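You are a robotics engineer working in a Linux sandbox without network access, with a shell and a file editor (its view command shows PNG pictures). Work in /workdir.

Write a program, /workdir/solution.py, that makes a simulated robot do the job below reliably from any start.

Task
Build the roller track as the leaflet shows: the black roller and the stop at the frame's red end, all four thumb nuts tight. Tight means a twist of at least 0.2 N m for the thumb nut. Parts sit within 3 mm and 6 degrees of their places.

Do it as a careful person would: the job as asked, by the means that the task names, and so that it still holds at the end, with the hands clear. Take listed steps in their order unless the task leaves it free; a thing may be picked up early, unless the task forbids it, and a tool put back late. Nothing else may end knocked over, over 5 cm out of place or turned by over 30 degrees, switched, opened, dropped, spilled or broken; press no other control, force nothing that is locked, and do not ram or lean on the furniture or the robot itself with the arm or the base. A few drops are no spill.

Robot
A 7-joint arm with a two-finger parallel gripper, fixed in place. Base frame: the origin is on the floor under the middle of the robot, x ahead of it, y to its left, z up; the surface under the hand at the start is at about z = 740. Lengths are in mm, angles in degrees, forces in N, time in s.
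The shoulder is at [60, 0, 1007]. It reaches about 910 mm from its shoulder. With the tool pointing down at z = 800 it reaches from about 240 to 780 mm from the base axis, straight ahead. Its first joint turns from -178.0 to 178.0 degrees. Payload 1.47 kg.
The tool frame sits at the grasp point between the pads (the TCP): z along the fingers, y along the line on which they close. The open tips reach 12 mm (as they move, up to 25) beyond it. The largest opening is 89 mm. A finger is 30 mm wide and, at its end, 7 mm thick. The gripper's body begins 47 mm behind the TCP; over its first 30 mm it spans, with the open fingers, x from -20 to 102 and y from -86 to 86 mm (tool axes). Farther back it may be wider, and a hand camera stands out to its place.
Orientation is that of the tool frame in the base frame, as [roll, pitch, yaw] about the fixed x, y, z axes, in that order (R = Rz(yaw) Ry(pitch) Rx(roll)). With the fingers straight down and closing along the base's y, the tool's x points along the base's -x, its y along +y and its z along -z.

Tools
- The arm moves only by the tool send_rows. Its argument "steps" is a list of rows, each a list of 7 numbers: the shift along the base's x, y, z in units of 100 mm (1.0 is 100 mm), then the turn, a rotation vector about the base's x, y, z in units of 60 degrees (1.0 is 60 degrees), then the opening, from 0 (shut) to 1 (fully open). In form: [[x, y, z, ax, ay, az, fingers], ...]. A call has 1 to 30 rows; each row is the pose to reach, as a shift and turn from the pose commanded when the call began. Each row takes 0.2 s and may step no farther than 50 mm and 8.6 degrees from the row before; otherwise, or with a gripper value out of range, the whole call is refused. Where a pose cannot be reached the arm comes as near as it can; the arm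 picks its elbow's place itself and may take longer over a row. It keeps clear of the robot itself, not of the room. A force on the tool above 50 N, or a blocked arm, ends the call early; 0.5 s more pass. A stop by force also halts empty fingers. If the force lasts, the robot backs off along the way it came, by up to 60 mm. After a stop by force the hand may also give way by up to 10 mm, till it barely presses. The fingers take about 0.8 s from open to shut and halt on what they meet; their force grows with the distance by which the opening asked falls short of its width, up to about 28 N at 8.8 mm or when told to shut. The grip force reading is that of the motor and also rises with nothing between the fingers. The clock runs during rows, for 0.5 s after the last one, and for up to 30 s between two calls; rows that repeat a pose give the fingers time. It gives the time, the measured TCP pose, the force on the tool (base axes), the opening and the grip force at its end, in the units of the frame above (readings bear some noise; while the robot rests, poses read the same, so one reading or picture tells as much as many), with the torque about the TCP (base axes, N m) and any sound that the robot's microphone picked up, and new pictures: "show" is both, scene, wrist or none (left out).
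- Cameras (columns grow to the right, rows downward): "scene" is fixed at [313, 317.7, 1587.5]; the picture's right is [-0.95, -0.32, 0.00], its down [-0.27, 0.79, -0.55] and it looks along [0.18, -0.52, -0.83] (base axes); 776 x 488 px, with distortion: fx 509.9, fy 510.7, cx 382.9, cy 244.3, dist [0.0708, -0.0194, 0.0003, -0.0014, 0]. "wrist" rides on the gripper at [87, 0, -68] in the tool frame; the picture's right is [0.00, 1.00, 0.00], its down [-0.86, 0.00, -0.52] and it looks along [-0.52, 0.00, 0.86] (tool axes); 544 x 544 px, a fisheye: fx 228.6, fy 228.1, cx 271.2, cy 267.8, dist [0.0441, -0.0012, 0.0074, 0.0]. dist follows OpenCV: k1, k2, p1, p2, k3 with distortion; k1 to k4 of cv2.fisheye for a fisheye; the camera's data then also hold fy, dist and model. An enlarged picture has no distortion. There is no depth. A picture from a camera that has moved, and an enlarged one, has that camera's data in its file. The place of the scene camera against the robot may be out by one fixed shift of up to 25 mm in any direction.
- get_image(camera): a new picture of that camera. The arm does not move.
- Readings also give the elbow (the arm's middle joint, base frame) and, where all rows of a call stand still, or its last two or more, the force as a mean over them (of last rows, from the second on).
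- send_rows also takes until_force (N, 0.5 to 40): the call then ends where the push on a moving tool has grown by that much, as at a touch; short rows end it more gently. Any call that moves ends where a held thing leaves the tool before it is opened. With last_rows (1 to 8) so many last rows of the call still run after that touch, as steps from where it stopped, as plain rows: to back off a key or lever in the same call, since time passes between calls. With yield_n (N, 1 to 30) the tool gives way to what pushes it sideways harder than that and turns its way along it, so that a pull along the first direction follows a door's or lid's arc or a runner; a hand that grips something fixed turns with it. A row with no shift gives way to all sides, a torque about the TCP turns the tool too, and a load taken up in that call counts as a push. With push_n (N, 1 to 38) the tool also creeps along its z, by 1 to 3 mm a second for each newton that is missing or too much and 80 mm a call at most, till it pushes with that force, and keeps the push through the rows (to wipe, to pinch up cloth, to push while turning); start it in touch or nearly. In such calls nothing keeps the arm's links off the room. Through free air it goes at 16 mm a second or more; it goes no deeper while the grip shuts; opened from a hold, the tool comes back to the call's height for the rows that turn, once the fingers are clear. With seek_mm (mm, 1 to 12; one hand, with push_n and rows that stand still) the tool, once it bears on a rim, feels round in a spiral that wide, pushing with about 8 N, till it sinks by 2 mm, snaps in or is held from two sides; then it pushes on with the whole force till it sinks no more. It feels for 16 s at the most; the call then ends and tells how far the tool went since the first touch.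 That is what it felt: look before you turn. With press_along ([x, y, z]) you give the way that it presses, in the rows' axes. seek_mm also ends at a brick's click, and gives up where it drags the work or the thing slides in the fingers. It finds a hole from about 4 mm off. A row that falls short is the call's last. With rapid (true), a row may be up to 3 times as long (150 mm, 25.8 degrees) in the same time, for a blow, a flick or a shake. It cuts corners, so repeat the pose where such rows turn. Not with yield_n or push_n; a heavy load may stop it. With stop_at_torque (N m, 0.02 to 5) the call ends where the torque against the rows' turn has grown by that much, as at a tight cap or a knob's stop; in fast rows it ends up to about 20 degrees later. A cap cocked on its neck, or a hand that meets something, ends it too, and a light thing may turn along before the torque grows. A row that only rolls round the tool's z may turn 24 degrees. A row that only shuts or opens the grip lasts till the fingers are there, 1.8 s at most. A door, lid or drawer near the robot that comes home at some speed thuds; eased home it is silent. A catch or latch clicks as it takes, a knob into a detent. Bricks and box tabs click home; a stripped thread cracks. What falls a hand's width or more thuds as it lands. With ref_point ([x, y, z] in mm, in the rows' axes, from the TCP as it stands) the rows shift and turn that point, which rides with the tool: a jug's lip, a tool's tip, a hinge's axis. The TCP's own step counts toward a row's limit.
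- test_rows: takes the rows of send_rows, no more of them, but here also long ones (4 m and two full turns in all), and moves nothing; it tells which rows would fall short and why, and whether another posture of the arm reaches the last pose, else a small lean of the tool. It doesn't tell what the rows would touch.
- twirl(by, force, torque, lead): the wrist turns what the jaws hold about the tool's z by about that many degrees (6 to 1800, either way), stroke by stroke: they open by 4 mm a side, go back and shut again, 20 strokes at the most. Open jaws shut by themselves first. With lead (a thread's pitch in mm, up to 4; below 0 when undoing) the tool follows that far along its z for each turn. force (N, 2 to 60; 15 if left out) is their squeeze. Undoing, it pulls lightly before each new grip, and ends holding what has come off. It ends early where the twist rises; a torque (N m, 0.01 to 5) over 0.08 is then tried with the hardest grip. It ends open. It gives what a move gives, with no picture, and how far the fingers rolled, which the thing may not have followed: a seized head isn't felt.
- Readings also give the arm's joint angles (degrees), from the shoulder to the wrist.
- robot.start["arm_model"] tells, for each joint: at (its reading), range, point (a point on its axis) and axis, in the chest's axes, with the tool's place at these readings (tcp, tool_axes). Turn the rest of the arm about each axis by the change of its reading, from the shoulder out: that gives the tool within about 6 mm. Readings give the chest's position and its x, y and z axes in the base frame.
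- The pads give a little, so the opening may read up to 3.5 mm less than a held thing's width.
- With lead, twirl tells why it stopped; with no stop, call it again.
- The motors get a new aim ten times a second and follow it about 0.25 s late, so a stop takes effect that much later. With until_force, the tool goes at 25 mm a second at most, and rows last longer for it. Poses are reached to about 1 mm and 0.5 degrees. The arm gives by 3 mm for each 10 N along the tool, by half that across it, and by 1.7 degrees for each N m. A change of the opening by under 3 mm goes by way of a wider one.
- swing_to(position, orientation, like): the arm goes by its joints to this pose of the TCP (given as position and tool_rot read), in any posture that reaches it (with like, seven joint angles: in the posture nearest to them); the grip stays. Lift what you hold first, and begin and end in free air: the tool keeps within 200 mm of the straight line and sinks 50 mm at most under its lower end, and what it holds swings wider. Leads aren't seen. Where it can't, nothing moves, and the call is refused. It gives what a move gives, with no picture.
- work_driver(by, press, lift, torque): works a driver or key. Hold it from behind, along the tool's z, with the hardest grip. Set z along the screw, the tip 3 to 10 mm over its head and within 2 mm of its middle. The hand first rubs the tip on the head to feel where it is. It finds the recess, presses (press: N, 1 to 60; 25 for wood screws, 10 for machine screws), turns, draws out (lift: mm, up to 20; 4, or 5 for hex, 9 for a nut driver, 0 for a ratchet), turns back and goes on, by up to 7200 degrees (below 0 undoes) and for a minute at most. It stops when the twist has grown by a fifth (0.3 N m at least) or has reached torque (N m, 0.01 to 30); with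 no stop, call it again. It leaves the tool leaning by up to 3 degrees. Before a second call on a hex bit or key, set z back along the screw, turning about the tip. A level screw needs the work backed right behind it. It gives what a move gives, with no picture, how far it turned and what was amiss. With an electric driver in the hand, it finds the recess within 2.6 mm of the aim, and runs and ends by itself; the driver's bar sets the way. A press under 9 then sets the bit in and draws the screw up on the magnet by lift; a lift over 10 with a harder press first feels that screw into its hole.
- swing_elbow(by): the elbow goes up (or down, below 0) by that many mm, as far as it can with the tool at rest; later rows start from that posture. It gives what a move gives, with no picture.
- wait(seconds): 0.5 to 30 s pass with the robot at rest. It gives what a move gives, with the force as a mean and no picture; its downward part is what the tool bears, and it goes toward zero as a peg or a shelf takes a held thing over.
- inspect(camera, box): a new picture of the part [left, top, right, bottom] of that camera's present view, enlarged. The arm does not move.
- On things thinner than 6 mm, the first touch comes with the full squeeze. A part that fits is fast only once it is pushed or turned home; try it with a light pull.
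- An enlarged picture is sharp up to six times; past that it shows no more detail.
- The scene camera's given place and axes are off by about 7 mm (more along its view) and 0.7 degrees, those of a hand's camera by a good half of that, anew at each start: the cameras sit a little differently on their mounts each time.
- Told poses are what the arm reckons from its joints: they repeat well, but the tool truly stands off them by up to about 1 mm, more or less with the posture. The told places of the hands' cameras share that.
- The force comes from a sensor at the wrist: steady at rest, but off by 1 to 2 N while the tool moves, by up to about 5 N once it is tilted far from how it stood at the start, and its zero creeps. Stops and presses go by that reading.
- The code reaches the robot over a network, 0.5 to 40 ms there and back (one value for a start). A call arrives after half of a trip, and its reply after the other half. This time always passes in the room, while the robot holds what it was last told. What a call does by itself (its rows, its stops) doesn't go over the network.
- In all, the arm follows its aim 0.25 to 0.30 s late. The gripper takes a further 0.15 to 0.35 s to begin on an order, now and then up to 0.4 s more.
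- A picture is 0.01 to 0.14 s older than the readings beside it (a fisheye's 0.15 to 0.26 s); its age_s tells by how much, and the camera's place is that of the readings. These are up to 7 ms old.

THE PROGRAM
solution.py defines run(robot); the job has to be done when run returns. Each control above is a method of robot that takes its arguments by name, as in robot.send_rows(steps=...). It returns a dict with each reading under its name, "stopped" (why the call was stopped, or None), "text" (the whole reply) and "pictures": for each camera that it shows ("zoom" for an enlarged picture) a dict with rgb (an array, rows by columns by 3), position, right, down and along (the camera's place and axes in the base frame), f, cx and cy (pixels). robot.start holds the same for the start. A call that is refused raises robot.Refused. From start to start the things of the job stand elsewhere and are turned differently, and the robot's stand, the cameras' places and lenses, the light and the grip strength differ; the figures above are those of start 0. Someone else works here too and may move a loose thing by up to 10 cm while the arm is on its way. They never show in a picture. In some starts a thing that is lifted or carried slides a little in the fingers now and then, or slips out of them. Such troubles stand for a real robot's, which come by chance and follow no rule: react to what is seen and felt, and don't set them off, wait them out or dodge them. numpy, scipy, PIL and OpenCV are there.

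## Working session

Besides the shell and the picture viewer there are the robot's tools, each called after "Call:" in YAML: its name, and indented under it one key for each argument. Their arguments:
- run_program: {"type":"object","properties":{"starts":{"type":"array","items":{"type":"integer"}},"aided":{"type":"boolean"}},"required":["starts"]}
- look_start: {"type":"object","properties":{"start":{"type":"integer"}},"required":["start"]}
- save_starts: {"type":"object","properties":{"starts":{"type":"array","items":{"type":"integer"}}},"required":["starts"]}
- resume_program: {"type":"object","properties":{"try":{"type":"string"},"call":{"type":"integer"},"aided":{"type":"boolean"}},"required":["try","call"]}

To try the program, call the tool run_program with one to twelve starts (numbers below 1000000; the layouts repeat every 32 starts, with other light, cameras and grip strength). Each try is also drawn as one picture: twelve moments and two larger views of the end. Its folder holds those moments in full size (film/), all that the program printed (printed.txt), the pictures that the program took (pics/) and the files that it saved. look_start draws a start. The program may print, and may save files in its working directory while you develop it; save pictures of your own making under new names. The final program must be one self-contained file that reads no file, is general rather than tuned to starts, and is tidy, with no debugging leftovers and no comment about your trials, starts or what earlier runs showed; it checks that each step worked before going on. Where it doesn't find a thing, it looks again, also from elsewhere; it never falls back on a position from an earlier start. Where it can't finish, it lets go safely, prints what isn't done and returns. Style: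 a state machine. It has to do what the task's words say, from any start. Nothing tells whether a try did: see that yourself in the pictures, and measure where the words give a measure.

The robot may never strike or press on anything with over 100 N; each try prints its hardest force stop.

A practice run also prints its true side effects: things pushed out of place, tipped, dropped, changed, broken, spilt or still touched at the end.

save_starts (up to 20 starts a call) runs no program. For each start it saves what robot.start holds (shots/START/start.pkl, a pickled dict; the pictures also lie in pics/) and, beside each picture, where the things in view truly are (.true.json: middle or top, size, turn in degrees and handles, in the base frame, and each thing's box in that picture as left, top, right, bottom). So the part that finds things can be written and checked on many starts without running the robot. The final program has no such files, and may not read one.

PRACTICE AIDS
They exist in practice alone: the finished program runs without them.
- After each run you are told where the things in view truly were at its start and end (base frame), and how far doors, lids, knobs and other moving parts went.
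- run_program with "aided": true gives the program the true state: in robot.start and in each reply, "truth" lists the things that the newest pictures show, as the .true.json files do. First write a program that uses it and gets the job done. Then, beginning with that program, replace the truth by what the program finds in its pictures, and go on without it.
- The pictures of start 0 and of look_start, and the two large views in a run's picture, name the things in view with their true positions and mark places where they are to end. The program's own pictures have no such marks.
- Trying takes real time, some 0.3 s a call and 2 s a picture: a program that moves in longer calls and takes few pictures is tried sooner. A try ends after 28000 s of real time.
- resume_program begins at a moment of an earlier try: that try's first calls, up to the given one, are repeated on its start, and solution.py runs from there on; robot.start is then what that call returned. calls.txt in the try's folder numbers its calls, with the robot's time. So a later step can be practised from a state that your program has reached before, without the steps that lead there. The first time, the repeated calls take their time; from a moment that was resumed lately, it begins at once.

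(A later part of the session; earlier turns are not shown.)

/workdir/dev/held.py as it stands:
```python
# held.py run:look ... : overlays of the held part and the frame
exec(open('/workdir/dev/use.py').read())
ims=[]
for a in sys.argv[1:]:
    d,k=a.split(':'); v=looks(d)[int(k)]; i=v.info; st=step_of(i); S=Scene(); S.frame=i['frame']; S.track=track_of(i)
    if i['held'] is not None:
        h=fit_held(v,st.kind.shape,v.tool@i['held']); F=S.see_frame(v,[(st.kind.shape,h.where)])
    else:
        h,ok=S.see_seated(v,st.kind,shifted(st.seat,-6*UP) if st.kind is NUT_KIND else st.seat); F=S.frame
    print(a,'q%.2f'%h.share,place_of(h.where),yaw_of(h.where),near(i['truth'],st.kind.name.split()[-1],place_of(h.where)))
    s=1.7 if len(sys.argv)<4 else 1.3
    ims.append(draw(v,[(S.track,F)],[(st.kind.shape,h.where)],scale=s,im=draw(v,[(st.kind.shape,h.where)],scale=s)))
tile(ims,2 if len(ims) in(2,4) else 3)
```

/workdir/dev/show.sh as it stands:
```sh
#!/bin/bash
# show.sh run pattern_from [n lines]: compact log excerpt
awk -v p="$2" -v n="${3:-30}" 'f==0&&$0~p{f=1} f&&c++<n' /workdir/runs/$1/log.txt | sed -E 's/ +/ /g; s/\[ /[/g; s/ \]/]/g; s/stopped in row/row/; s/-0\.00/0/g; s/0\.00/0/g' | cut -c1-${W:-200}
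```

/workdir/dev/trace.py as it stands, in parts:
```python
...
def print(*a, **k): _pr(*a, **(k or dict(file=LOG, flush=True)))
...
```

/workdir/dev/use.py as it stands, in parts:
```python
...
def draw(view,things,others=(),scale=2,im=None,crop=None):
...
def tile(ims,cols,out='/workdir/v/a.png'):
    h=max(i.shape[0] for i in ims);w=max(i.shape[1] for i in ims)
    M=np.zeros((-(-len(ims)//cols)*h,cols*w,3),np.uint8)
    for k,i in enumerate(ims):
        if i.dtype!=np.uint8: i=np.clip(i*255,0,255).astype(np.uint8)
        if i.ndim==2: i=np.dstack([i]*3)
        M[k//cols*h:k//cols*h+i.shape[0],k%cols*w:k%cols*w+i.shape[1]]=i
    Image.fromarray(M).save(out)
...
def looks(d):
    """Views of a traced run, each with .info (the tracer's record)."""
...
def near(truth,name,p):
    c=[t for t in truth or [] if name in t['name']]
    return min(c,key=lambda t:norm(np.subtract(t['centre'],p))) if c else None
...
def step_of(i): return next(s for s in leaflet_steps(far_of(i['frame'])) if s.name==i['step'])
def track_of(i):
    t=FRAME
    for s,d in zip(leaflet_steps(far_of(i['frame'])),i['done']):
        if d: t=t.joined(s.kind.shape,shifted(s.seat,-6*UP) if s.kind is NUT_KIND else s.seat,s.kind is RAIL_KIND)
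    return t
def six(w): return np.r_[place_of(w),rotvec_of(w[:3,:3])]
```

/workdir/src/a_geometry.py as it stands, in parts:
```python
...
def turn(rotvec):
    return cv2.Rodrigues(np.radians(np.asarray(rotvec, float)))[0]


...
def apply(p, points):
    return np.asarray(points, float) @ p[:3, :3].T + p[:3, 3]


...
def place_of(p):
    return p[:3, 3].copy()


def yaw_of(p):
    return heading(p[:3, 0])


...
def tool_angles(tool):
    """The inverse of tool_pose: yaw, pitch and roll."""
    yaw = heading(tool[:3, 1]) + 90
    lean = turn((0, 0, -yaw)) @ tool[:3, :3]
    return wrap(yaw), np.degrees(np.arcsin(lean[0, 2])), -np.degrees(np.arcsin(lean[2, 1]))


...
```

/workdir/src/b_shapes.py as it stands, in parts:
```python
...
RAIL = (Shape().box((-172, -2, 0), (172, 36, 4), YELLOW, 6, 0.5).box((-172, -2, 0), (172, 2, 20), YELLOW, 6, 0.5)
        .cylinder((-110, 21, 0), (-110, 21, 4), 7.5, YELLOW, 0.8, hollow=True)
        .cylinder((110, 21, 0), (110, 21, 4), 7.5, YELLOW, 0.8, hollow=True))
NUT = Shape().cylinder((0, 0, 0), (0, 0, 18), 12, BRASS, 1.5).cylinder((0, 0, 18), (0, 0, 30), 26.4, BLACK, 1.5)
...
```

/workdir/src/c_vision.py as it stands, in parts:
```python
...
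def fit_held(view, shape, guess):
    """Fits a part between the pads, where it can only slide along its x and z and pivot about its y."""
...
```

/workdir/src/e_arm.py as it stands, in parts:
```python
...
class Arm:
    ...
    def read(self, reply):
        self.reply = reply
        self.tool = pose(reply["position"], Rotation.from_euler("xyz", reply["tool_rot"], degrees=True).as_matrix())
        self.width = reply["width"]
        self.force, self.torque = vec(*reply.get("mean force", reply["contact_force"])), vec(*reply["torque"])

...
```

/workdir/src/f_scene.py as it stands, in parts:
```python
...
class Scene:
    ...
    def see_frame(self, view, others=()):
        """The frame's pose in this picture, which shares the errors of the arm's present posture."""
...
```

```bash
cd /workdir; python3 - <<'E'
exec(open('/workdir/dev/use.py').read())
V=looks('016_start7')[:66]
for k in (57,58,59,61,62,63):
    v=V[k]; print(k,v.info['state'],[(t['name'],t['centre'],t.get('yaw'),{a:b for a,b in t.items() if a not in('name','centre','yaw','box','size')}) for t in v.info['truth'] if 'nut' in t['name']])
tile([cv2.resize(V[k].picture['rgb'],None,fx=1,fy=1) for k in (57,58,59,61,62,63)],3)
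E
ls runs/016_start7 | head -20
```

```text
57 approach [('thumb nut', [292.0, -49.0, 755.0], 43.0, {'tilt': 0, 'foot_top_z': [740.0, 770.0]}), ('thumb nut', [289.0, -115.0, 755.0], 87.0, {'tilt': 0, 'foot_top_z': [740.0, 770.0]}), ('thumb nut', [317.0, -166.0, 755.0], -31.0, {'tilt': 0, 'foot_top_z': [740.0, 770.0]}), ('thumb nut', [329.0, -232.0, 755.0], -20.0, {'tilt': 0, 'foot_top_z': [740.0, 770.0]})]
58 survey [('thumb nut', [288.0, -86.0, 753.0], 92.0, {'tilt': 90, 'foot_top_z': [736.0, 770.0]}), ('thumb nut', [288.0, -115.0, 755.0], 86.0, {'tilt': 0, 'foot_top_z': [740.0, 770.0]}), ('thumb nut', [317.0, -166.0, 755.0], -31.0, {'tilt': 0, 'foot_top_z': [740.0, 770.0]}), ('thumb nut', [329.0, -232.0, 755.0], -20.0, {'tilt': 0, 'foot_top_z': [740.0, 770.0]})]
59 approach [('thumb nut', [288.0, -86.0, 753.0], 92.0, {'tilt': 90, 'foot_top_z': [736.0, 770.0]}), ('thumb nut', [288.0, -115.0, 755.0], 86.0, {'tilt': 0, 'foot_top_z': [740.0, 770.0]}), ('thumb nut', [317.0, -166.0, 755.0], -31.0, {'tilt': 0, 'foot_top_z': [740.0, 770.0]}), ('thumb nut', [329.0, -232.0, 755.0], -20.0, {'tilt': 0, 'foot_top_z': [740.0, 770.0]})]
61 approach [('thumb nut', [291.0, -82.0, 753.0], 88.0, {'tilt': 90, 'foot_top_z': [736.0, 770.0]}), ('thumb nut', [288.0, -116.0, 755.0], 87.0, {'tilt': 0, 'foot_top_z': [740.0, 770.0]}), ('thumb nut', [317.0, -166.0, 755.0], -31.0, {'tilt': 0, 'foot_top_z': [740.0, 770.0]}), ('thumb nut', [329.0, -232.0, 755.0], -20.0, {'tilt': 0, 'foot_top_z': [740.0, 770.0]})]
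62 align [('thumb nut', [291.0, -76.0, 753.0], -83.0, {'tilt': 90, 'foot_top_z': [736.0, 770.0]}), ('thumb nut', [629.0, -86.0, 839.0], 94.0, {'tilt': 0, 'foot_top_z': [824.0, 854.0]}), ('thumb nut', [317.0, -166.0, 755.0], -31.0, {'tilt': 0, 'foot_top_z': [740.0, 770.0]}), ('thumb nut', [329.0, -232.0, 755.0], -20.0, {'tilt': 0, 'foot_top_z': [740.0, 770.0]})]
63 align [('thumb nut', [291.0, -76.0, 753.0], -83.0, {'tilt': 90, 'foot_top_z': [736.0, 770.0]}), ('thumb nut', [624.0, -86.0, 816.0], 93.0, {'tilt': 20, 'foot_top_z': [796.0, 836.0]}), ('thumb nut', [317.0, -166.0, 755.0], -31.0, {'tilt': 0, 'foot_top_z': [740.0, 770.0]}), ('thumb nut', [329.0, -232.0, 755.0], -20.0, {'tilt': 0, 'foot_top_z': [740.0, 770.0]})]
calls.txt
film
film.png
log.txt
looks.pkl
pics
printed.txt
solution.py
```

View /workdir/v/a.png

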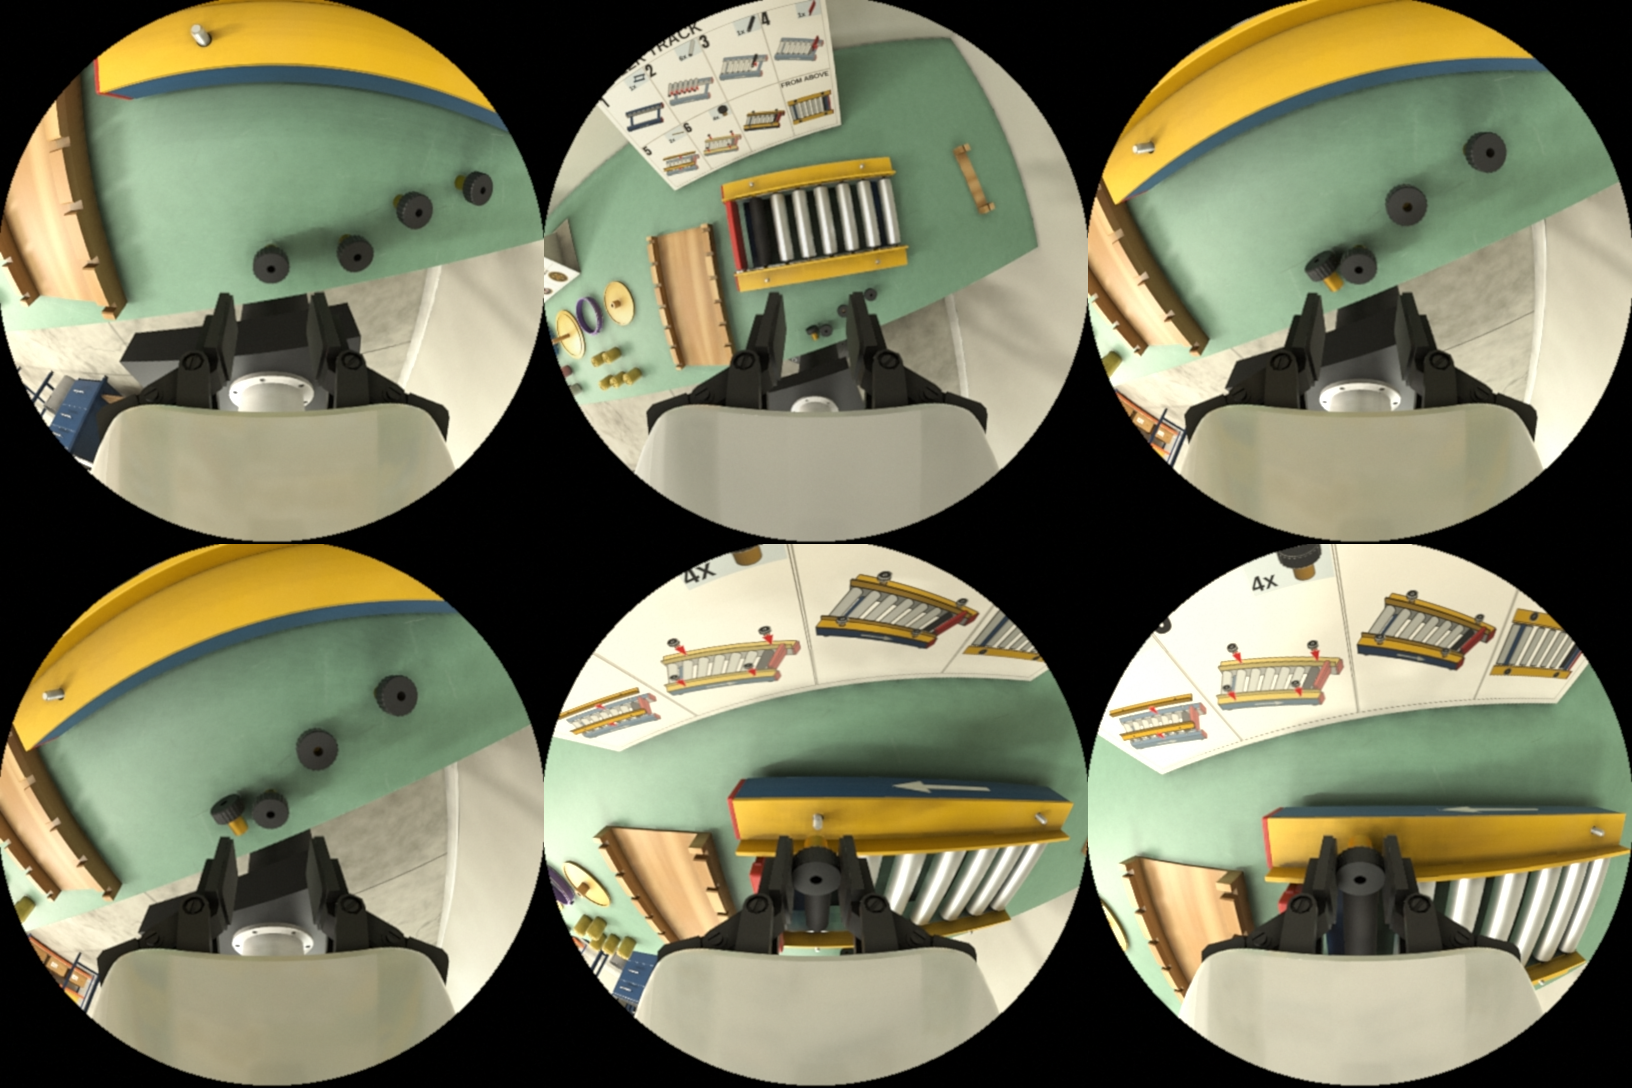

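```bash
cd /workdir; python3 - <<'E'
exec(open('/workdir/dev/use.py').read())
V=looks('016_start7')[:66]
v=V[62]; w=v.tool@v.info['held']
im0=cv2.resize(v.picture['rgb'],None,fx=5,fy=5,interpolation=cv2.INTER_CUBIC)
im=draw(v,[(NUT,w)],scale=5)
g=(255*(im0/255.)**0.6).astype(np.uint8)
tile([g[1250:1950,1050:1750],im[1250:1950,1050:1750]],2)
print(six(v.info['held']),place_of(w))
E
W=215 dev/show.sh 016_start23 '== take . far rail' 75
```

```text
[ -0.    0.   38.9 180.    0.    0. ] [629.09 -85.54 820.5 ]
== take | far rail 
 #127 t195.2 n1 [835.7 3.9 811.8] [46.4 30. 0.1] e [0.2 -0.1 -0.1] F [-0. 0.1 -0.1] T [0.01 0.03 0.03] w 16.0 0.0 q [-12 63 14 55 16 46 -64] S624 
 #128 t197.4 n8 until_for=8 [835.2 3.8 775.2] [46.4 30. 0.1] e [-0.3 -0.2 -0.7] F [0. 0. 0.5] T [-0.02 0.04 0.04] w 16.0 0.2 q [-12 67 14 54 16 43 -65] S624 
 #129 t198.5 n1 [835.3 3.8 775.2] [46.3 30. 0.2] e [-0.2 -0.2 -0.7] F [0. 0.1 0.4] T [0.03 0.04 -0.02] w 4.0 26.6 q [-12 67 14 54 17 43 -65] S624 
 #130 t199.9 n4 [834.9 3.6 805.] [46.3 29.9 0.1] e [-0.6 -0.4 -0.9] F [-0.2 0.1 -1.7] T [-0.03 0. 0.01] w 4.0 26.3 q [-12 64 14 55 16 45 -64] S623 
== align | far rail held (-3.4 0.0 35.9 | 180 -30 0)
 #131 t203.8 n15 [752.5 261.4 854.9] [-47. 29.9 -0.1] e [-0.5 -0.1 -1.] F [0.4 0.1 -2.3] T [-0.06 0.04 -0.02] w 4.0 25.8 q [46 65 -38 51 6 62 74] S630 
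 #132 LOOK 34
 held RAIL q0.91 s78 (752.3 260.8 824.4 | 0.60 1.46 -46.71) moved (-3.0 -0.5 5.4 | 0.68 1.36 0.34) 0.0s
 fit track q0.93 s170 (699.5 206.1 738.7 | 0.04 0.04 -47.19) moved (1.0 -1.9 -1.3 | 0.04 0.04 0.12) 0.1s
 #133 t205.2 n1 [754.2 258.9 849.7] [-47.6 31.5 -0.4] e [-0.2 0.5 0.4] F [0.4 0. -2.1] T [-0.06 0.06 -0.02] w 4.0 26.7 q [46 66 -39 50 5 62 75] S630 
 #134 LOOK 35
 held RAIL q0.90 s76 (755.2 257.8 817.3 | 0.53 -0.47 -47.30) moved (0.3 0.7 -1.9 | 0.28 -0.33 -0.08) 0.0s
 fit track q0.95 s170 (699.6 207.0 738.6 | 0.03 0.06 -47.18) moved (-0.6 0.7 -1.4 | 0.03 0.06 0.01) 0.1s
== insert | far rail held (-1.2 0.3 32.4 | 178.89 -31.03 0.32)
 #135 t206.5 n1 [754.1 258.1 840.] [-47.5 30.8 -0.8] e [0.1 -0.9 -0.1] F [0.5 0.3 -2.3] T [-0.09 0.04 -0.01] w 4.0 26.3 q [45 67 -38 50 5 62 75] S631 
 #136 t209.3 n11 yield_n=2 until_for=14 [755. 259.4 825.3] [-47.6 30.7 -0.5] e [1. 0.4 6.7] F [-1.4 -1.3 7.2] T [0.03 0.08 -0.03] w 4.0 25.7 q [45 68 -38 50 5 61 76] S631 STOP short 
!! SETBACK the part doesn't go onto its seat
Setback at far rail: the part doesn't go onto its seat.
== recover | far rail held (-1.2 0.3 32.4 | 178.89 -31.03 0.32)
 #137 t210.2 n2 [753.3 259.5 837.4] [-47.6 30.6 -0.9] e [-1.7 0.1 -1.2] F [1.5 1.1 -2.6] T [0. 0.01 0.01] w 4.0 25.9 q [45 67 -38 49 5 62 75] S632 
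== align | far rail held (-1.2 0.3 32.4 | 178.89 -31.03 0.32)
 #138 t211.4 n1 [753. 259. 852.6] [-47.5 31. -1.2] e [-1. -0.1 0.2] F [0.3 0.1 -2.] T [-0.08 0.07 -0.04] w 4.0 26.2 q [45 66 -38 49 5 64 75] S633 
 #139 LOOK 36
 held RAIL q0.91 s78 (753.5 257.9 819.4 | 0.24 0.29 -47.27) moved (-0.1 0.0 -0.8 | 0.48 0.26 -0.01) 0.0s
 fit track q0.94 s169 (699.2 206.7 738.7 | 0.03 0.04 -47.13) moved (-0.0 -0.5 -1.3 | 0.03 0.04 0.04) 0.1s
== insert | far rail held (-1.3 0.6 33.2 | 178.32 -31.29 0.62)
 #140 t212.7 n1 [753.1 258.9 841.3] [-47.3 31.1 -1.5] e [-0.6 -0. 0.4] F [0.6 0.4 -0.8] T [0.01 0.03 0.03] w 4.0 26.6 q [45 67 -38 49 5 63 75] S632 
 #141 t215.5 n11 yield_n=2 until_for=14 [753.1 259.4 824.4] [-47.5 31.1 -0.7] e [-0.6 0.5 5.] F [-0.2 -0.1 6.2] T [0.07 0.04 -0.05] w 4.0 25.9 q [46 68 -38 51 5 60 76] S630 
== release | far rail held (-1.3 0.6 33.2 | 178.32 -31.29 0.62)
 #142 t217.7 n1 [753. 259.4 824.4] [-47.6 31.1 -0.6] e [-0.1 0. 5.] F [0.3 0.1 0.1] T [-0.03 -0.01 0.01] w 14.1 0.2 q [46 68 -38 51 5 60 76] S629 
== check | far rail 
 #143 t219.0 n2 [752.1 257.7 864.3] [-47.4 31.3 -1.1] e [-1. -1.7 -0.1] F [0.3 0.1 0.1] T [-0.06 0.04 -0.02] w 14.1 0.0 q [45 65 -38 49 4 64 75] S631 
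 #144 LOOK 37
 fit track q0.93 s204 (699.8 207.9 739.8 | 0.07 0.04 -47.19) moved (-0.5 1.4 -0.2 | 0.07 0.04 -0.06) 0.1s
 fit RAIL q0.83 s71 (754.6 257.2 789.9 | 0.19 -0.06 -47.11) moved (1.0 -1.3 0.1 | 0.12 -0.10 0.08) 0.0s
 fit RAIL q0.78 s58 (755.4 256.3 797.7 | 0.10 4.14 -47.26) moved (2.2 -1.3 0.0 | 0.04 -0.07 -0.07) 0.0s
 fit RAIL q0.56 s38 (753.1 258.8 797.8 | 0.04 -4.12 -47.16) moved (-1.2 -1.3 -0.0 | -0.03 0.02 0.04) 0.0s
 fit RAIL q0.51 s29 (752.9 259.3 805.9 | 0.06 0.05 -47.27) moved (-1.7 -1.0 -0.0 | -0.01 0.01 -0.07) 0.0s
== approach | near rail 
 #145 t223.8 n16 [790.9 6.2 833.5] [46.1 9.8 -0.1] e [0.4 0.6 -0.4] F [-0. 0.1 -0.2] T [-0.03 -0.02 0.02] w 16.0 0.1 q [-1 59 0 51 8 64 -51] S629 
 #146 LOOK 38
 fit RAIL q1.00 s120 (854.8 -69.0 740.0 | 0 0 44.94) moved (-1.1 3.0 -0.0 | 0 0 -0.06) 0.1s
 fit RAIL q0.52 s46 (830.9 -45.0 740.0 | 0 0 -135.18) moved (1.1 -3.0 -0.0 | 0 0 -0.18) 0.1s
 fit RAIL q0.63 s58 (881.2 -42.8 740.0 | 0 0 44.90) moved (-0.8 5.8 -0.0 | 0 0 -0.10) 0.1s
 fit RAIL q0.44 s28 (857.7 -18.4 740.0 | 0 0 -135.19) moved (0.1 -5.7 -0.0 | 0 0 -0.19) 0.1s
 fit RAIL q0.64 s65 (901.1 -22.9 740.0 | 0 0 44.94) moved (-23.5 5.8 -0.0 | 0 0 -0.06) 0.1s
 fit RAIL q0.45 s34 (877.2 1.0 740.0 | 0 0 -135.19) moved (23.5 -5.6 -0.0 | 0 0 -0.19) 0.1s
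 fit RAIL q0.55 s46 (934.9 10.9 740.0 | 0 0 44.96) moved (-18.2 2.9 -0.0 | 0 0 -0.04) 0.1s
 fit RAIL q0.42 s23 (922.6 46.1 740.0 | 0 0 -135.18) moved (2.0 -2.5 0.0 | 0 0 -0.18) 0.1s
 #147 t227.1 n6 [844.5 -63.1 837.4] [44.9 30. -8.2] e [0.1 0.2 1.] F [0.2 -0.1 -0.1] T [-0.04 0.02 0.01] w 16.0 0.0 q [-14 59 9 58 19 40 -69] S618 
 #148 LOOK 39
 fit RAIL q0.88 s122 (856.5 -67.8 740.0 | 0 0 45.40) moved (-31.0 -1.9 0.0 | 0 0 3.40) 0.1s
 fit RAIL q0.41 s16 (834.9 -45.8 740.0 | 0 0 -134.95) moved (32.3 5.1 0.0 | 0 0 3.05) 0.1s
 fit RAIL q0.88 s122 (856.5 -67.8 740.0 | 0 0 45.40) moved (7.6 -0.3 0.0 | 0 0 0.40) 0.1s
 fit RAIL q0.41 s16 (834.9 -45.8 740.0 | 0 0 -134.95) moved (-8.0 3.4 0.0 | 0 0 0.05) 0.1s
 fit RAIL q0.57 s60 (902.4 -21.2 740.0 | 0 0 45.40) moved (-3.2 -2.6 0.0 | 0 0 0.40) 0.1s
 fit RAIL q0.41 s16 (880.9 0.3 740.0 | 0 0 -134.93) moved (3.3 6.2 0.0 | 0 0 0.07) 0.1s
 fit RAIL q0.50 s40 (926.4 3.2 740.0 | 0 0 45.39) moved (0.4 6.1 0.0 | 0 0 3.39) 0.1s
 fit RAIL q0.41 s16 (880.9 0.3 740.0 | 0 0 -134.93) moved (35.3 -0.5 0.0 | 0 0 3.07) 0.1s
== take | near rail 
 #149 t229.4 n1 [848.2 -64.1 812.] [45.3 30. -8.2] e [-0.1 0.5 -0.6] F [0.1 0.1 0.] T [-0.04 0. 0.01] w 16.0 0.0 q [-14 63 10 55 19 40 -70] S622 
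 #150 t231.5 n8 until_for=8 [851.4 -68.7 776.2] [45.4 30. -8.1] e [-0.5 -0.6 -0.8] F [-0.1 -0.2 0.2] T [0.03 0.03 0.05] w 16.0 0.1 q [-14 68 10 52 18 39 -72] S628 
 #151 t232.9 n1 [852.3 -68.4 780.] [45.3 30.1 -8.] e [0.4 -0.3 3.] F [-0.3 0.4 1.8] T [0.09 0.15 0.01] w 4.4 26.3 q [-14 68 10 51 18 39 -71] S629 
 #152 t234.2 n3 [848.8 -65.2 805.9] [45.4 29.9 -7.9] e [-0.1 -0. -0.8] F [0.1 0.1 -1.8] T [-0.02 0.05 0.03] w 4.0 26.4 q [-14 64 10 54 18 40 -70] S624 
== align | near rail held (-3.4 0.0 35.9 | 180 -30 0)
 #153 t238.2 n15 [647. 153.9 855.4] [132.6 30. 0.2] e [-0.1 -0.6 -0.5] F [-0.3 0. -2.3] T [0. -0.06 0.01] w 4.0 25.9 q [-9 52 25 64 6 84 -124] S607 
 #154 LOOK 40
 held RAIL q0.82 s67 (645.9 155.3 820.0 | 0.66 0.28 132.69) moved (-1.7 -0.2 0.5 | 0.49 0.28 0.09) 0.0s
 fit track q0.82 s128 (699.7 205.5 741.6 | 0.05 0.01 -47.11) moved (1.7 -1.7 1.6 | 0.05 0.01 0.08) 0.1s
== insert | near rail held (-1.9 0.5 35.4 | 179.44 -30.28 0.19)
 #155 t239.5 n1 [646.1 152.6 846.1] [132.8 30.1 -0.6] e [0.5 -0. 0.2] F [-0.2 0.2 -2.1] T [0. -0.06 0.] w 4.0 25.5 q [-9 52 25 66 6 82 -125] S603 
 #156 t241.5 n11 yield_n=2 until_for=14 [646.5 153.1 842.] [132.4 30.1 -0.3] e [0.9 0.5 17.6] F [-0.6 -0.1 1.1] T [-0.04 -0.05 0.01] w 4.0 25.9 q [-9 52 25 66 6 82 -125] S604 STOP row 8: the force on the tool change
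!! SETBACK the part doesn't go onto its seat
Setback at near rail: the part doesn't go onto its seat.
```

View /workdir/v/a.png

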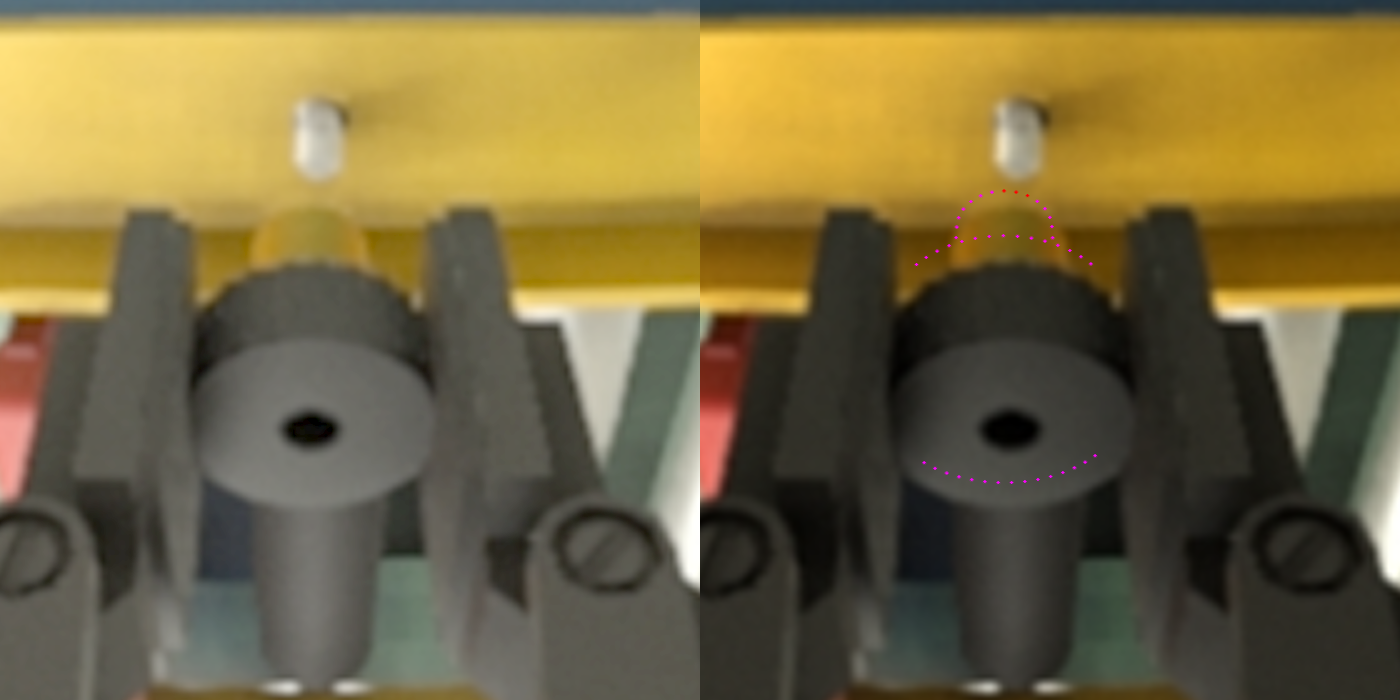

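```bash
cd /workdir; cat > dev/railerr.py <<'E'
exec(open('/workdir/dev/use.py').read())
for d in sys.argv[1:]:
    V=looks(d)[:70]
    for k,v in enumerate(V):
        i=v.info
        if i['state']!='align' or 'rail'!=i['step'][-4:]: continue
        st=step_of(i); S=Scene(); S.frame=i['frame']; S.track=track_of(i)
        h=fit_held(v,RAIL,v.tool@i['held'])
        try: F=S.see_frame(v,[(RAIL,h.where)])
        except Setback: print(d,k,'noframe'); continue
        tr=near(i['truth'],'rail',place_of(h.where)); tf=near(i['truth'],'frame',place_of(F))
        c=apply(h.where,(0,17,10)); fc=apply(F,(3,0,0))
        R=turn((0,0,yaw_of(h.where)))
        print(d,k,i['step'],'q%.2f'%h.share,'rail err',((c-tr['centre'])@R).round(1),'yaw %.1f/%d'%(yaw_of(h.where),tr['yaw']),'tilt',tr.get('tilt'),tr['foot_top_z'],'| frame err',((fc-tf['centre'])@R).round(1)[:2],'z%.1f'%F[2,3],'yaw %.1f/%d'%(yaw_of(F),tf['yaw']), 'p%.0f'%tool_angles(v.tool)[1])
E
python3 dev/railerr.py 016_start23 016_start7 016_start2 016_start11 016_start0 016_start3 2>&1 | sed -E 's/ +/ /g'; python3 - <<'E'
exec(open('/workdir/dev/use.py').read())
V=looks('016_start23'); print([t for t in V[40].info['truth'] if 'rail' in t['name'] or 'frame' in t['name']])
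E
python3 dev/held.py 016_start23:40 016_start23:41
```

```text
016_start23 34 far rail q0.91 rail err [-1. -0.8 4.6] yaw -46.7/-47 tilt 0 [819.0, 840.0] | frame err [ 0.5 -1.1] z738.7 yaw -47.2/-47 p30
016_start23 35 far rail q0.90 rail err [-0.5 -0.1 3.4] yaw -47.3/-48 tilt 2 [810.0, 839.0] | frame err [-0.1 -0.5] z738.6 yaw -47.2/-47 p32
016_start23 36 far rail q0.91 rail err [-0.3 0.2 2.4] yaw -47.3/-47 tilt 1 [816.0, 838.0] | frame err [-0.1 -0.9] z738.7 yaw -47.1/-47 p31
016_start23 40 near rail q0.82 rail err [ 0.3 -0.9 1.2] yaw 132.7/132 tilt 0 [819.0, 839.0] | frame err [-1.1 1.3] z741.6 yaw -47.1/-47 p30
016_start23 41 near rail q0.85 rail err [ 0.2 -1.1 1.7] yaw 133.1/133 tilt 1 [817.0, 840.0] | frame err [-1. 1.9] z742.2 yaw -47.2/-47 p31
016_start23 42 near rail q0.85 rail err [ 0.8 -0.7 1.4] yaw 132.6/133 tilt 1 [818.0, 838.0] | frame err [-1. 1.9] z742.1 yaw -47.1/-47 p30
016_start23 43 near rail q0.85 rail err [ 0.2 -0.6 1. ] yaw 133.0/133 tilt 1 [818.0, 839.0] | frame err [-0.8 1.7] z742.1 yaw -47.1/-47 p31
016_start23 44 near rail q0.81 rail err [ 0.3 -0.7 1.1] yaw 132.6/133 tilt 1 [818.0, 839.0] | frame err [-0.9 2.3] z742.2 yaw -47.2/-47 p31
016_start23 45 near rail q0.84 rail err [ 0.8 -0.8 1.2] yaw 132.7/133 tilt 1 [820.0, 843.0] | frame err [-0.9 1.4] z742.0 yaw -47.1/-47 p30
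016_start23 46 near rail q0.85 rail err [ 0.1 -0.3 1. ] yaw 132.9/133 tilt 1 [818.0, 840.0] | frame err [-0.9 0.3] z741.3 yaw -46.9/-47 p31
016_start23 47 near rail q0.83 rail err [ 0.4 -1.9 3.1] yaw 133.2/133 tilt 1 [818.0, 839.0] | frame err [-0.8 1.2] z741.9 yaw -47.1/-47 p31
016_start7 35 far rail q0.93 rail err [0.6 0.2 0.7] yaw -101.9/-102 tilt 1 [811.0, 833.0] | frame err [ 0.6 -0.5] z740.5 yaw 78.2/78 p-0
016_start7 36 far rail q0.83 rail err [ 0.9 0.3 -0.7] yaw -101.8/-102 tilt 1 [817.0, 843.0] | frame err [ 0.9 -0.9] z740.0 yaw 78.1/78 p-1
016_start7 42 near rail q0.88 rail err [-0.2 -1. 3.6] yaw 78.5/78 tilt 0 [820.0, 840.0] | frame err [4.9 5.8] z744.1 yaw 78.2/78 p0
016_start7 43 near rail q0.83 rail err [-0.4 -0.3 0.2] yaw 78.0/78 tilt 1 [817.0, 844.0] | frame err [2.4 4.6] z743.1 yaw 78.5/78 p1
016_start7 44 near rail q0.89 rail err [-0.1 -0.1 -0.5] yaw 78.4/78 tilt 1 [822.0, 843.0] | frame err [2.6 4.8] z743.1 yaw 78.5/78 p0
016_start7 45 near rail q0.91 rail err [ 0.3 0.4 -0.7] yaw 78.3/78 tilt 1 [819.0, 840.0] | frame err [6.3 6.4] z744.1 yaw 78.3/78 p0
016_start7 46 near rail q0.88 rail err [ 0.3 0.4 -0.9] yaw 78.3/78 tilt 2 [823.0, 845.0] | frame err [-0.8 2.1] z740.9 yaw 78.6/78 p0
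016_start7 47 near rail q0.91 rail err [-0.4 -0.1 0.3] yaw 79.0/79 tilt 3 [819.0, 843.0] | frame err [-0.5 2.8] z741.1 yaw 78.6/78 p-0
016_start7 48 near rail q0.87 rail err [-0.2 0. -0.6] yaw 78.6/79 tilt 4 [811.0, 848.0] | frame err [-1.1 2.3] z741.1 yaw 78.7/78 p1
016_start7 49 near rail q0.86 rail err [-0.5 0.2 0.1] yaw 78.5/78 tilt 3 [818.0, 842.0] | frame err [3.6 5.6] z743.0 yaw 78.4/78 p-1
016_start7 50 near rail q0.77 rail err [ 0.5 0.1 -2. ] yaw 78.3/78 tilt 3 [820.0, 845.0] | frame err [-1.2 2.4] z741.1 yaw 78.7/78 p-1
016_start7 51 near rail q0.89 rail err [ 0.5 -0.5 -0.6] yaw 79.0/79 tilt 3 [820.0, 843.0] | frame err [2.5 4.6] z742.8 yaw 78.4/78 p-2
016_start7 52 near rail q0.88 rail err [ 0.4 0.5 -1.6] yaw 78.3/78 tilt 4 [820.0, 846.0] | frame err [-1.3 2.5] z741.1 yaw 78.6/78 p-1
016_start7 53 near rail q0.90 rail err [-0.2 -0.4 -1.1] yaw 78.4/78 tilt 3 [820.0, 843.0] | frame err [2.4 4.5] z742.7 yaw 78.4/78 p-1
016_start7 54 near rail q0.87 rail err [ 0.5 0.7 -2.2] yaw 78.3/78 tilt 4 [822.0, 846.0] | frame err [-1. 2.4] z740.9 yaw 78.6/78 p-1
016_start7 55 near rail q0.88 rail err [-0.1 0. -1.2] yaw 78.9/79 tilt 4 [820.0, 844.0] | frame err [-0.9 2.5] z740.8 yaw 78.5/78 p-1
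016_start2 44 far rail q0.62 rail err [-46.9 -0.8 2. ] yaw -100.2/-100 tilt 0 [820.0, 842.0] | frame err [-1.5 -1.6] z741.1 yaw -100.5/-100 p-0
016_start2 45 far rail q1.00 rail err [-31. -0.5 1.6] yaw -100.1/-100 tilt 0 [818.0, 839.0] | frame err [-0.8 -1. ] z739.9 yaw -99.8/-100 p-0
016_start2 46 far rail q1.00 rail err [-31.2 -0.9 2. ] yaw -100.3/-100 tilt 0 [816.0, 838.0] | frame err [-1.3 -0.9] z740.3 yaw -99.8/-100 p-0
016_start2 47 far rail q0.96 rail err [-31. -1.1 2. ] yaw -99.6/-100 tilt 0 [817.0, 838.0] | frame err [-2. -1.3] z739.9 yaw -99.8/-100 p-0
016_start2 48 far rail q0.96 rail err [-31.1 -0.9 2.3] yaw -99.9/-100 tilt 0 [817.0, 838.0] | frame err [-1.5 -1. ] z740.0 yaw -99.8/-100 p-0
016_start2 49 far rail q0.96 rail err [-32. -0.6 2.6] yaw -99.2/-99 tilt 1 [815.0, 840.0] | frame err [-1.5 -1. ] z740.2 yaw -99.8/-100 p-1
016_start2 50 far rail q1.00 rail err [-31.9 -1.2 1. ] yaw -99.9/-100 tilt 0 [817.0, 838.0] | frame err [-1.4 -0.8] z740.2 yaw -99.8/-100 p1
016_start2 51 far rail q0.93 rail err [-32.5 -0.9 1.5] yaw -100.2/-100 tilt 0 [817.0, 839.0] | frame err [-0.9 -0.8] z740.2 yaw -99.8/-100 p0
016_start11 34 far rail q0.88 rail err [ 0.4 -0.6 4.3] yaw -0.8/-1 tilt 1 [818.0, 841.0] | frame err [-0.4 0.7] z740.9 yaw -1.0/-1 p15
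016_start11 35 far rail q0.95 rail err [-0. -0.1 0.6] yaw -1.1/-1 tilt 2 [813.0, 841.0] | frame err [-1.2 0.9] z740.8 yaw -1.0/-1 p17
016_start11 36 far rail q0.94 rail err [ 0.6 -0.8 1.9] yaw -1.0/-1 tilt 1 [819.0, 842.0] | frame err [-0.6 0.7] z740.9 yaw -1.0/-1 p16
016_start0 33 far rail q0.75 rail err [ 0.1 -1.5 2.9] yaw -92.5/-93 tilt 0 [820.0, 841.0] | frame err [-0.3 -1.1] z740.8 yaw -93.1/-93 p0
016_start0 37 near rail q0.48 rail err [-65.5 0.3 2.1] yaw 86.9/87 tilt 0 [819.0, 840.0] | frame err [-3.9 4.4] z741.8 yaw -93.6/-93 p0
016_start0 38 near rail q0.47 rail err [-65.3 0.1 1. ] yaw 86.9/87 tilt 0 [819.0, 841.0] | frame err [-3.1 4. ] z741.5 yaw -93.4/-93 p-0
016_start0 39 near rail q0.49 rail err [-65.9 0.1 1.2] yaw 86.9/87 tilt 0 [819.0, 841.0] | frame err [-2.6 3.9] z742.0 yaw -93.5/-93 p-0
016_start0 40 near rail q0.51 rail err [-65.3 0.3 2.1] yaw 86.8/87 tilt 0 [819.0, 841.0] | frame err [-2.2 3.4] z741.6 yaw -93.5/-93 p-0
016_start0 41 near rail q0.50 rail err [-65. 0.1 1.6] yaw 87.0/87 tilt 0 [818.0, 840.0] | frame err [0.1 0.6] z740.0 yaw -93.2/-93 p-0
016_start0 42 near rail q0.50 rail err [-65. 0.2 1.5] yaw 86.9/87 tilt 0 [819.0, 840.0] | frame err [-3.5 3.8] z742.1 yaw -93.5/-93 p0
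016_start0 43 near rail q0.50 rail err [-65.8 0.2 1.5] yaw 86.9/87 tilt 0 [819.0, 840.0] | frame err [-0.1 1.8] z740.5 yaw -93.5/-93 p0
016_start3 36 far rail q0.75 rail err [ 0.5 -0.4 1.6] yaw 1.2/1 tilt 0 [819.0, 840.0] | frame err [ 0.2 -0.8] z739.9 yaw -179.3/-179 p0
016_start3 37 far rail q0.84 rail err [-0. -0.6 1.5] yaw 0.8/1 tilt 1 [816.0, 838.0] | frame err [0.8 0.1] z740.2 yaw -179.1/-179 p0
016_start3 38 far rail q0.77 rail err [0.3 0.2 0.1] yaw 0.7/1 tilt 0 [818.0, 838.0] | frame err [ 1.5 -0.3] z739.9 yaw -179.3/-179 p0
016_start3 39 far rail q0.79 rail err [-0. -0.2 0.3] yaw 0.7/1 tilt 1 [818.0, 840.0] | frame err [ 1.6 -0. ] z740.3 yaw -179.3/-179 p-1
016_start3 40 far rail q0.86 rail err [ 0.6 -0.4 0.2] yaw 0.9/1 tilt 1 [817.0, 841.0] | frame err [1.4 0.2] z740.2 yaw -179.3/-179 p-1
016_start3 41 far rail q0.89 rail err [ 1. -0.2 -0.2] yaw 1.0/1 tilt 2 [819.0, 840.0] | frame err [ 1.3 -0.3] z740.0 yaw -179.3/-179 p-1
016_start3 42 far rail q0.90 rail err [ 0.3 0.2 -0.3] yaw 0.6/1 tilt 3 [818.0, 840.0] | frame err [0.2 0.6] z741.0 yaw -179.0/-179 p-1
[{'name': 'track frame', 'centre': [702.0, 205.0, 773.0], 'size': [350.0, 222.0, 66.0], 'yaw': -47.0, 'tilt': 0, 'foot_top_z': [740.0, 806.0]}, {'name': 'guide rail', 'centre': [767.0, 270.0, 800.0], 'size': [344.0, 38.0, 20.0], 'yaw': -47.0, 'tilt': 0, 'foot_top_z': [790.0, 810.0]}, {'name': 'guide rail', 'centre': [633.0, 143.0, 829.0], 'size': [344.0, 38.0, 20.0], 'yaw': 132.0, 'tilt': 0, 'foot_top_z': [819.0, 839.0]}]
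016_start23:40 q0.82 [645.93 155.26 820.01] 132.69147369154774 {'name': 'guide rail', 'centre': [633.0, 143.0, 829.0], 'size': [344.0, 38.0, 20.0], 'yaw': 132.0, 'tilt': 0, 'foot_top_z': [819.0, 839.0]}
016_start23:41 q0.85 [645.09 154.52 820.7 ] 133.05914892265602 {'name': 'guide rail', 'centre': [632.0, 142.0, 829.0], 'size': [344.0, 38.0, 20.0], 'yaw': 133.0, 'tilt': 1, 'foot_top_z': [817.0, 840.0]}
```

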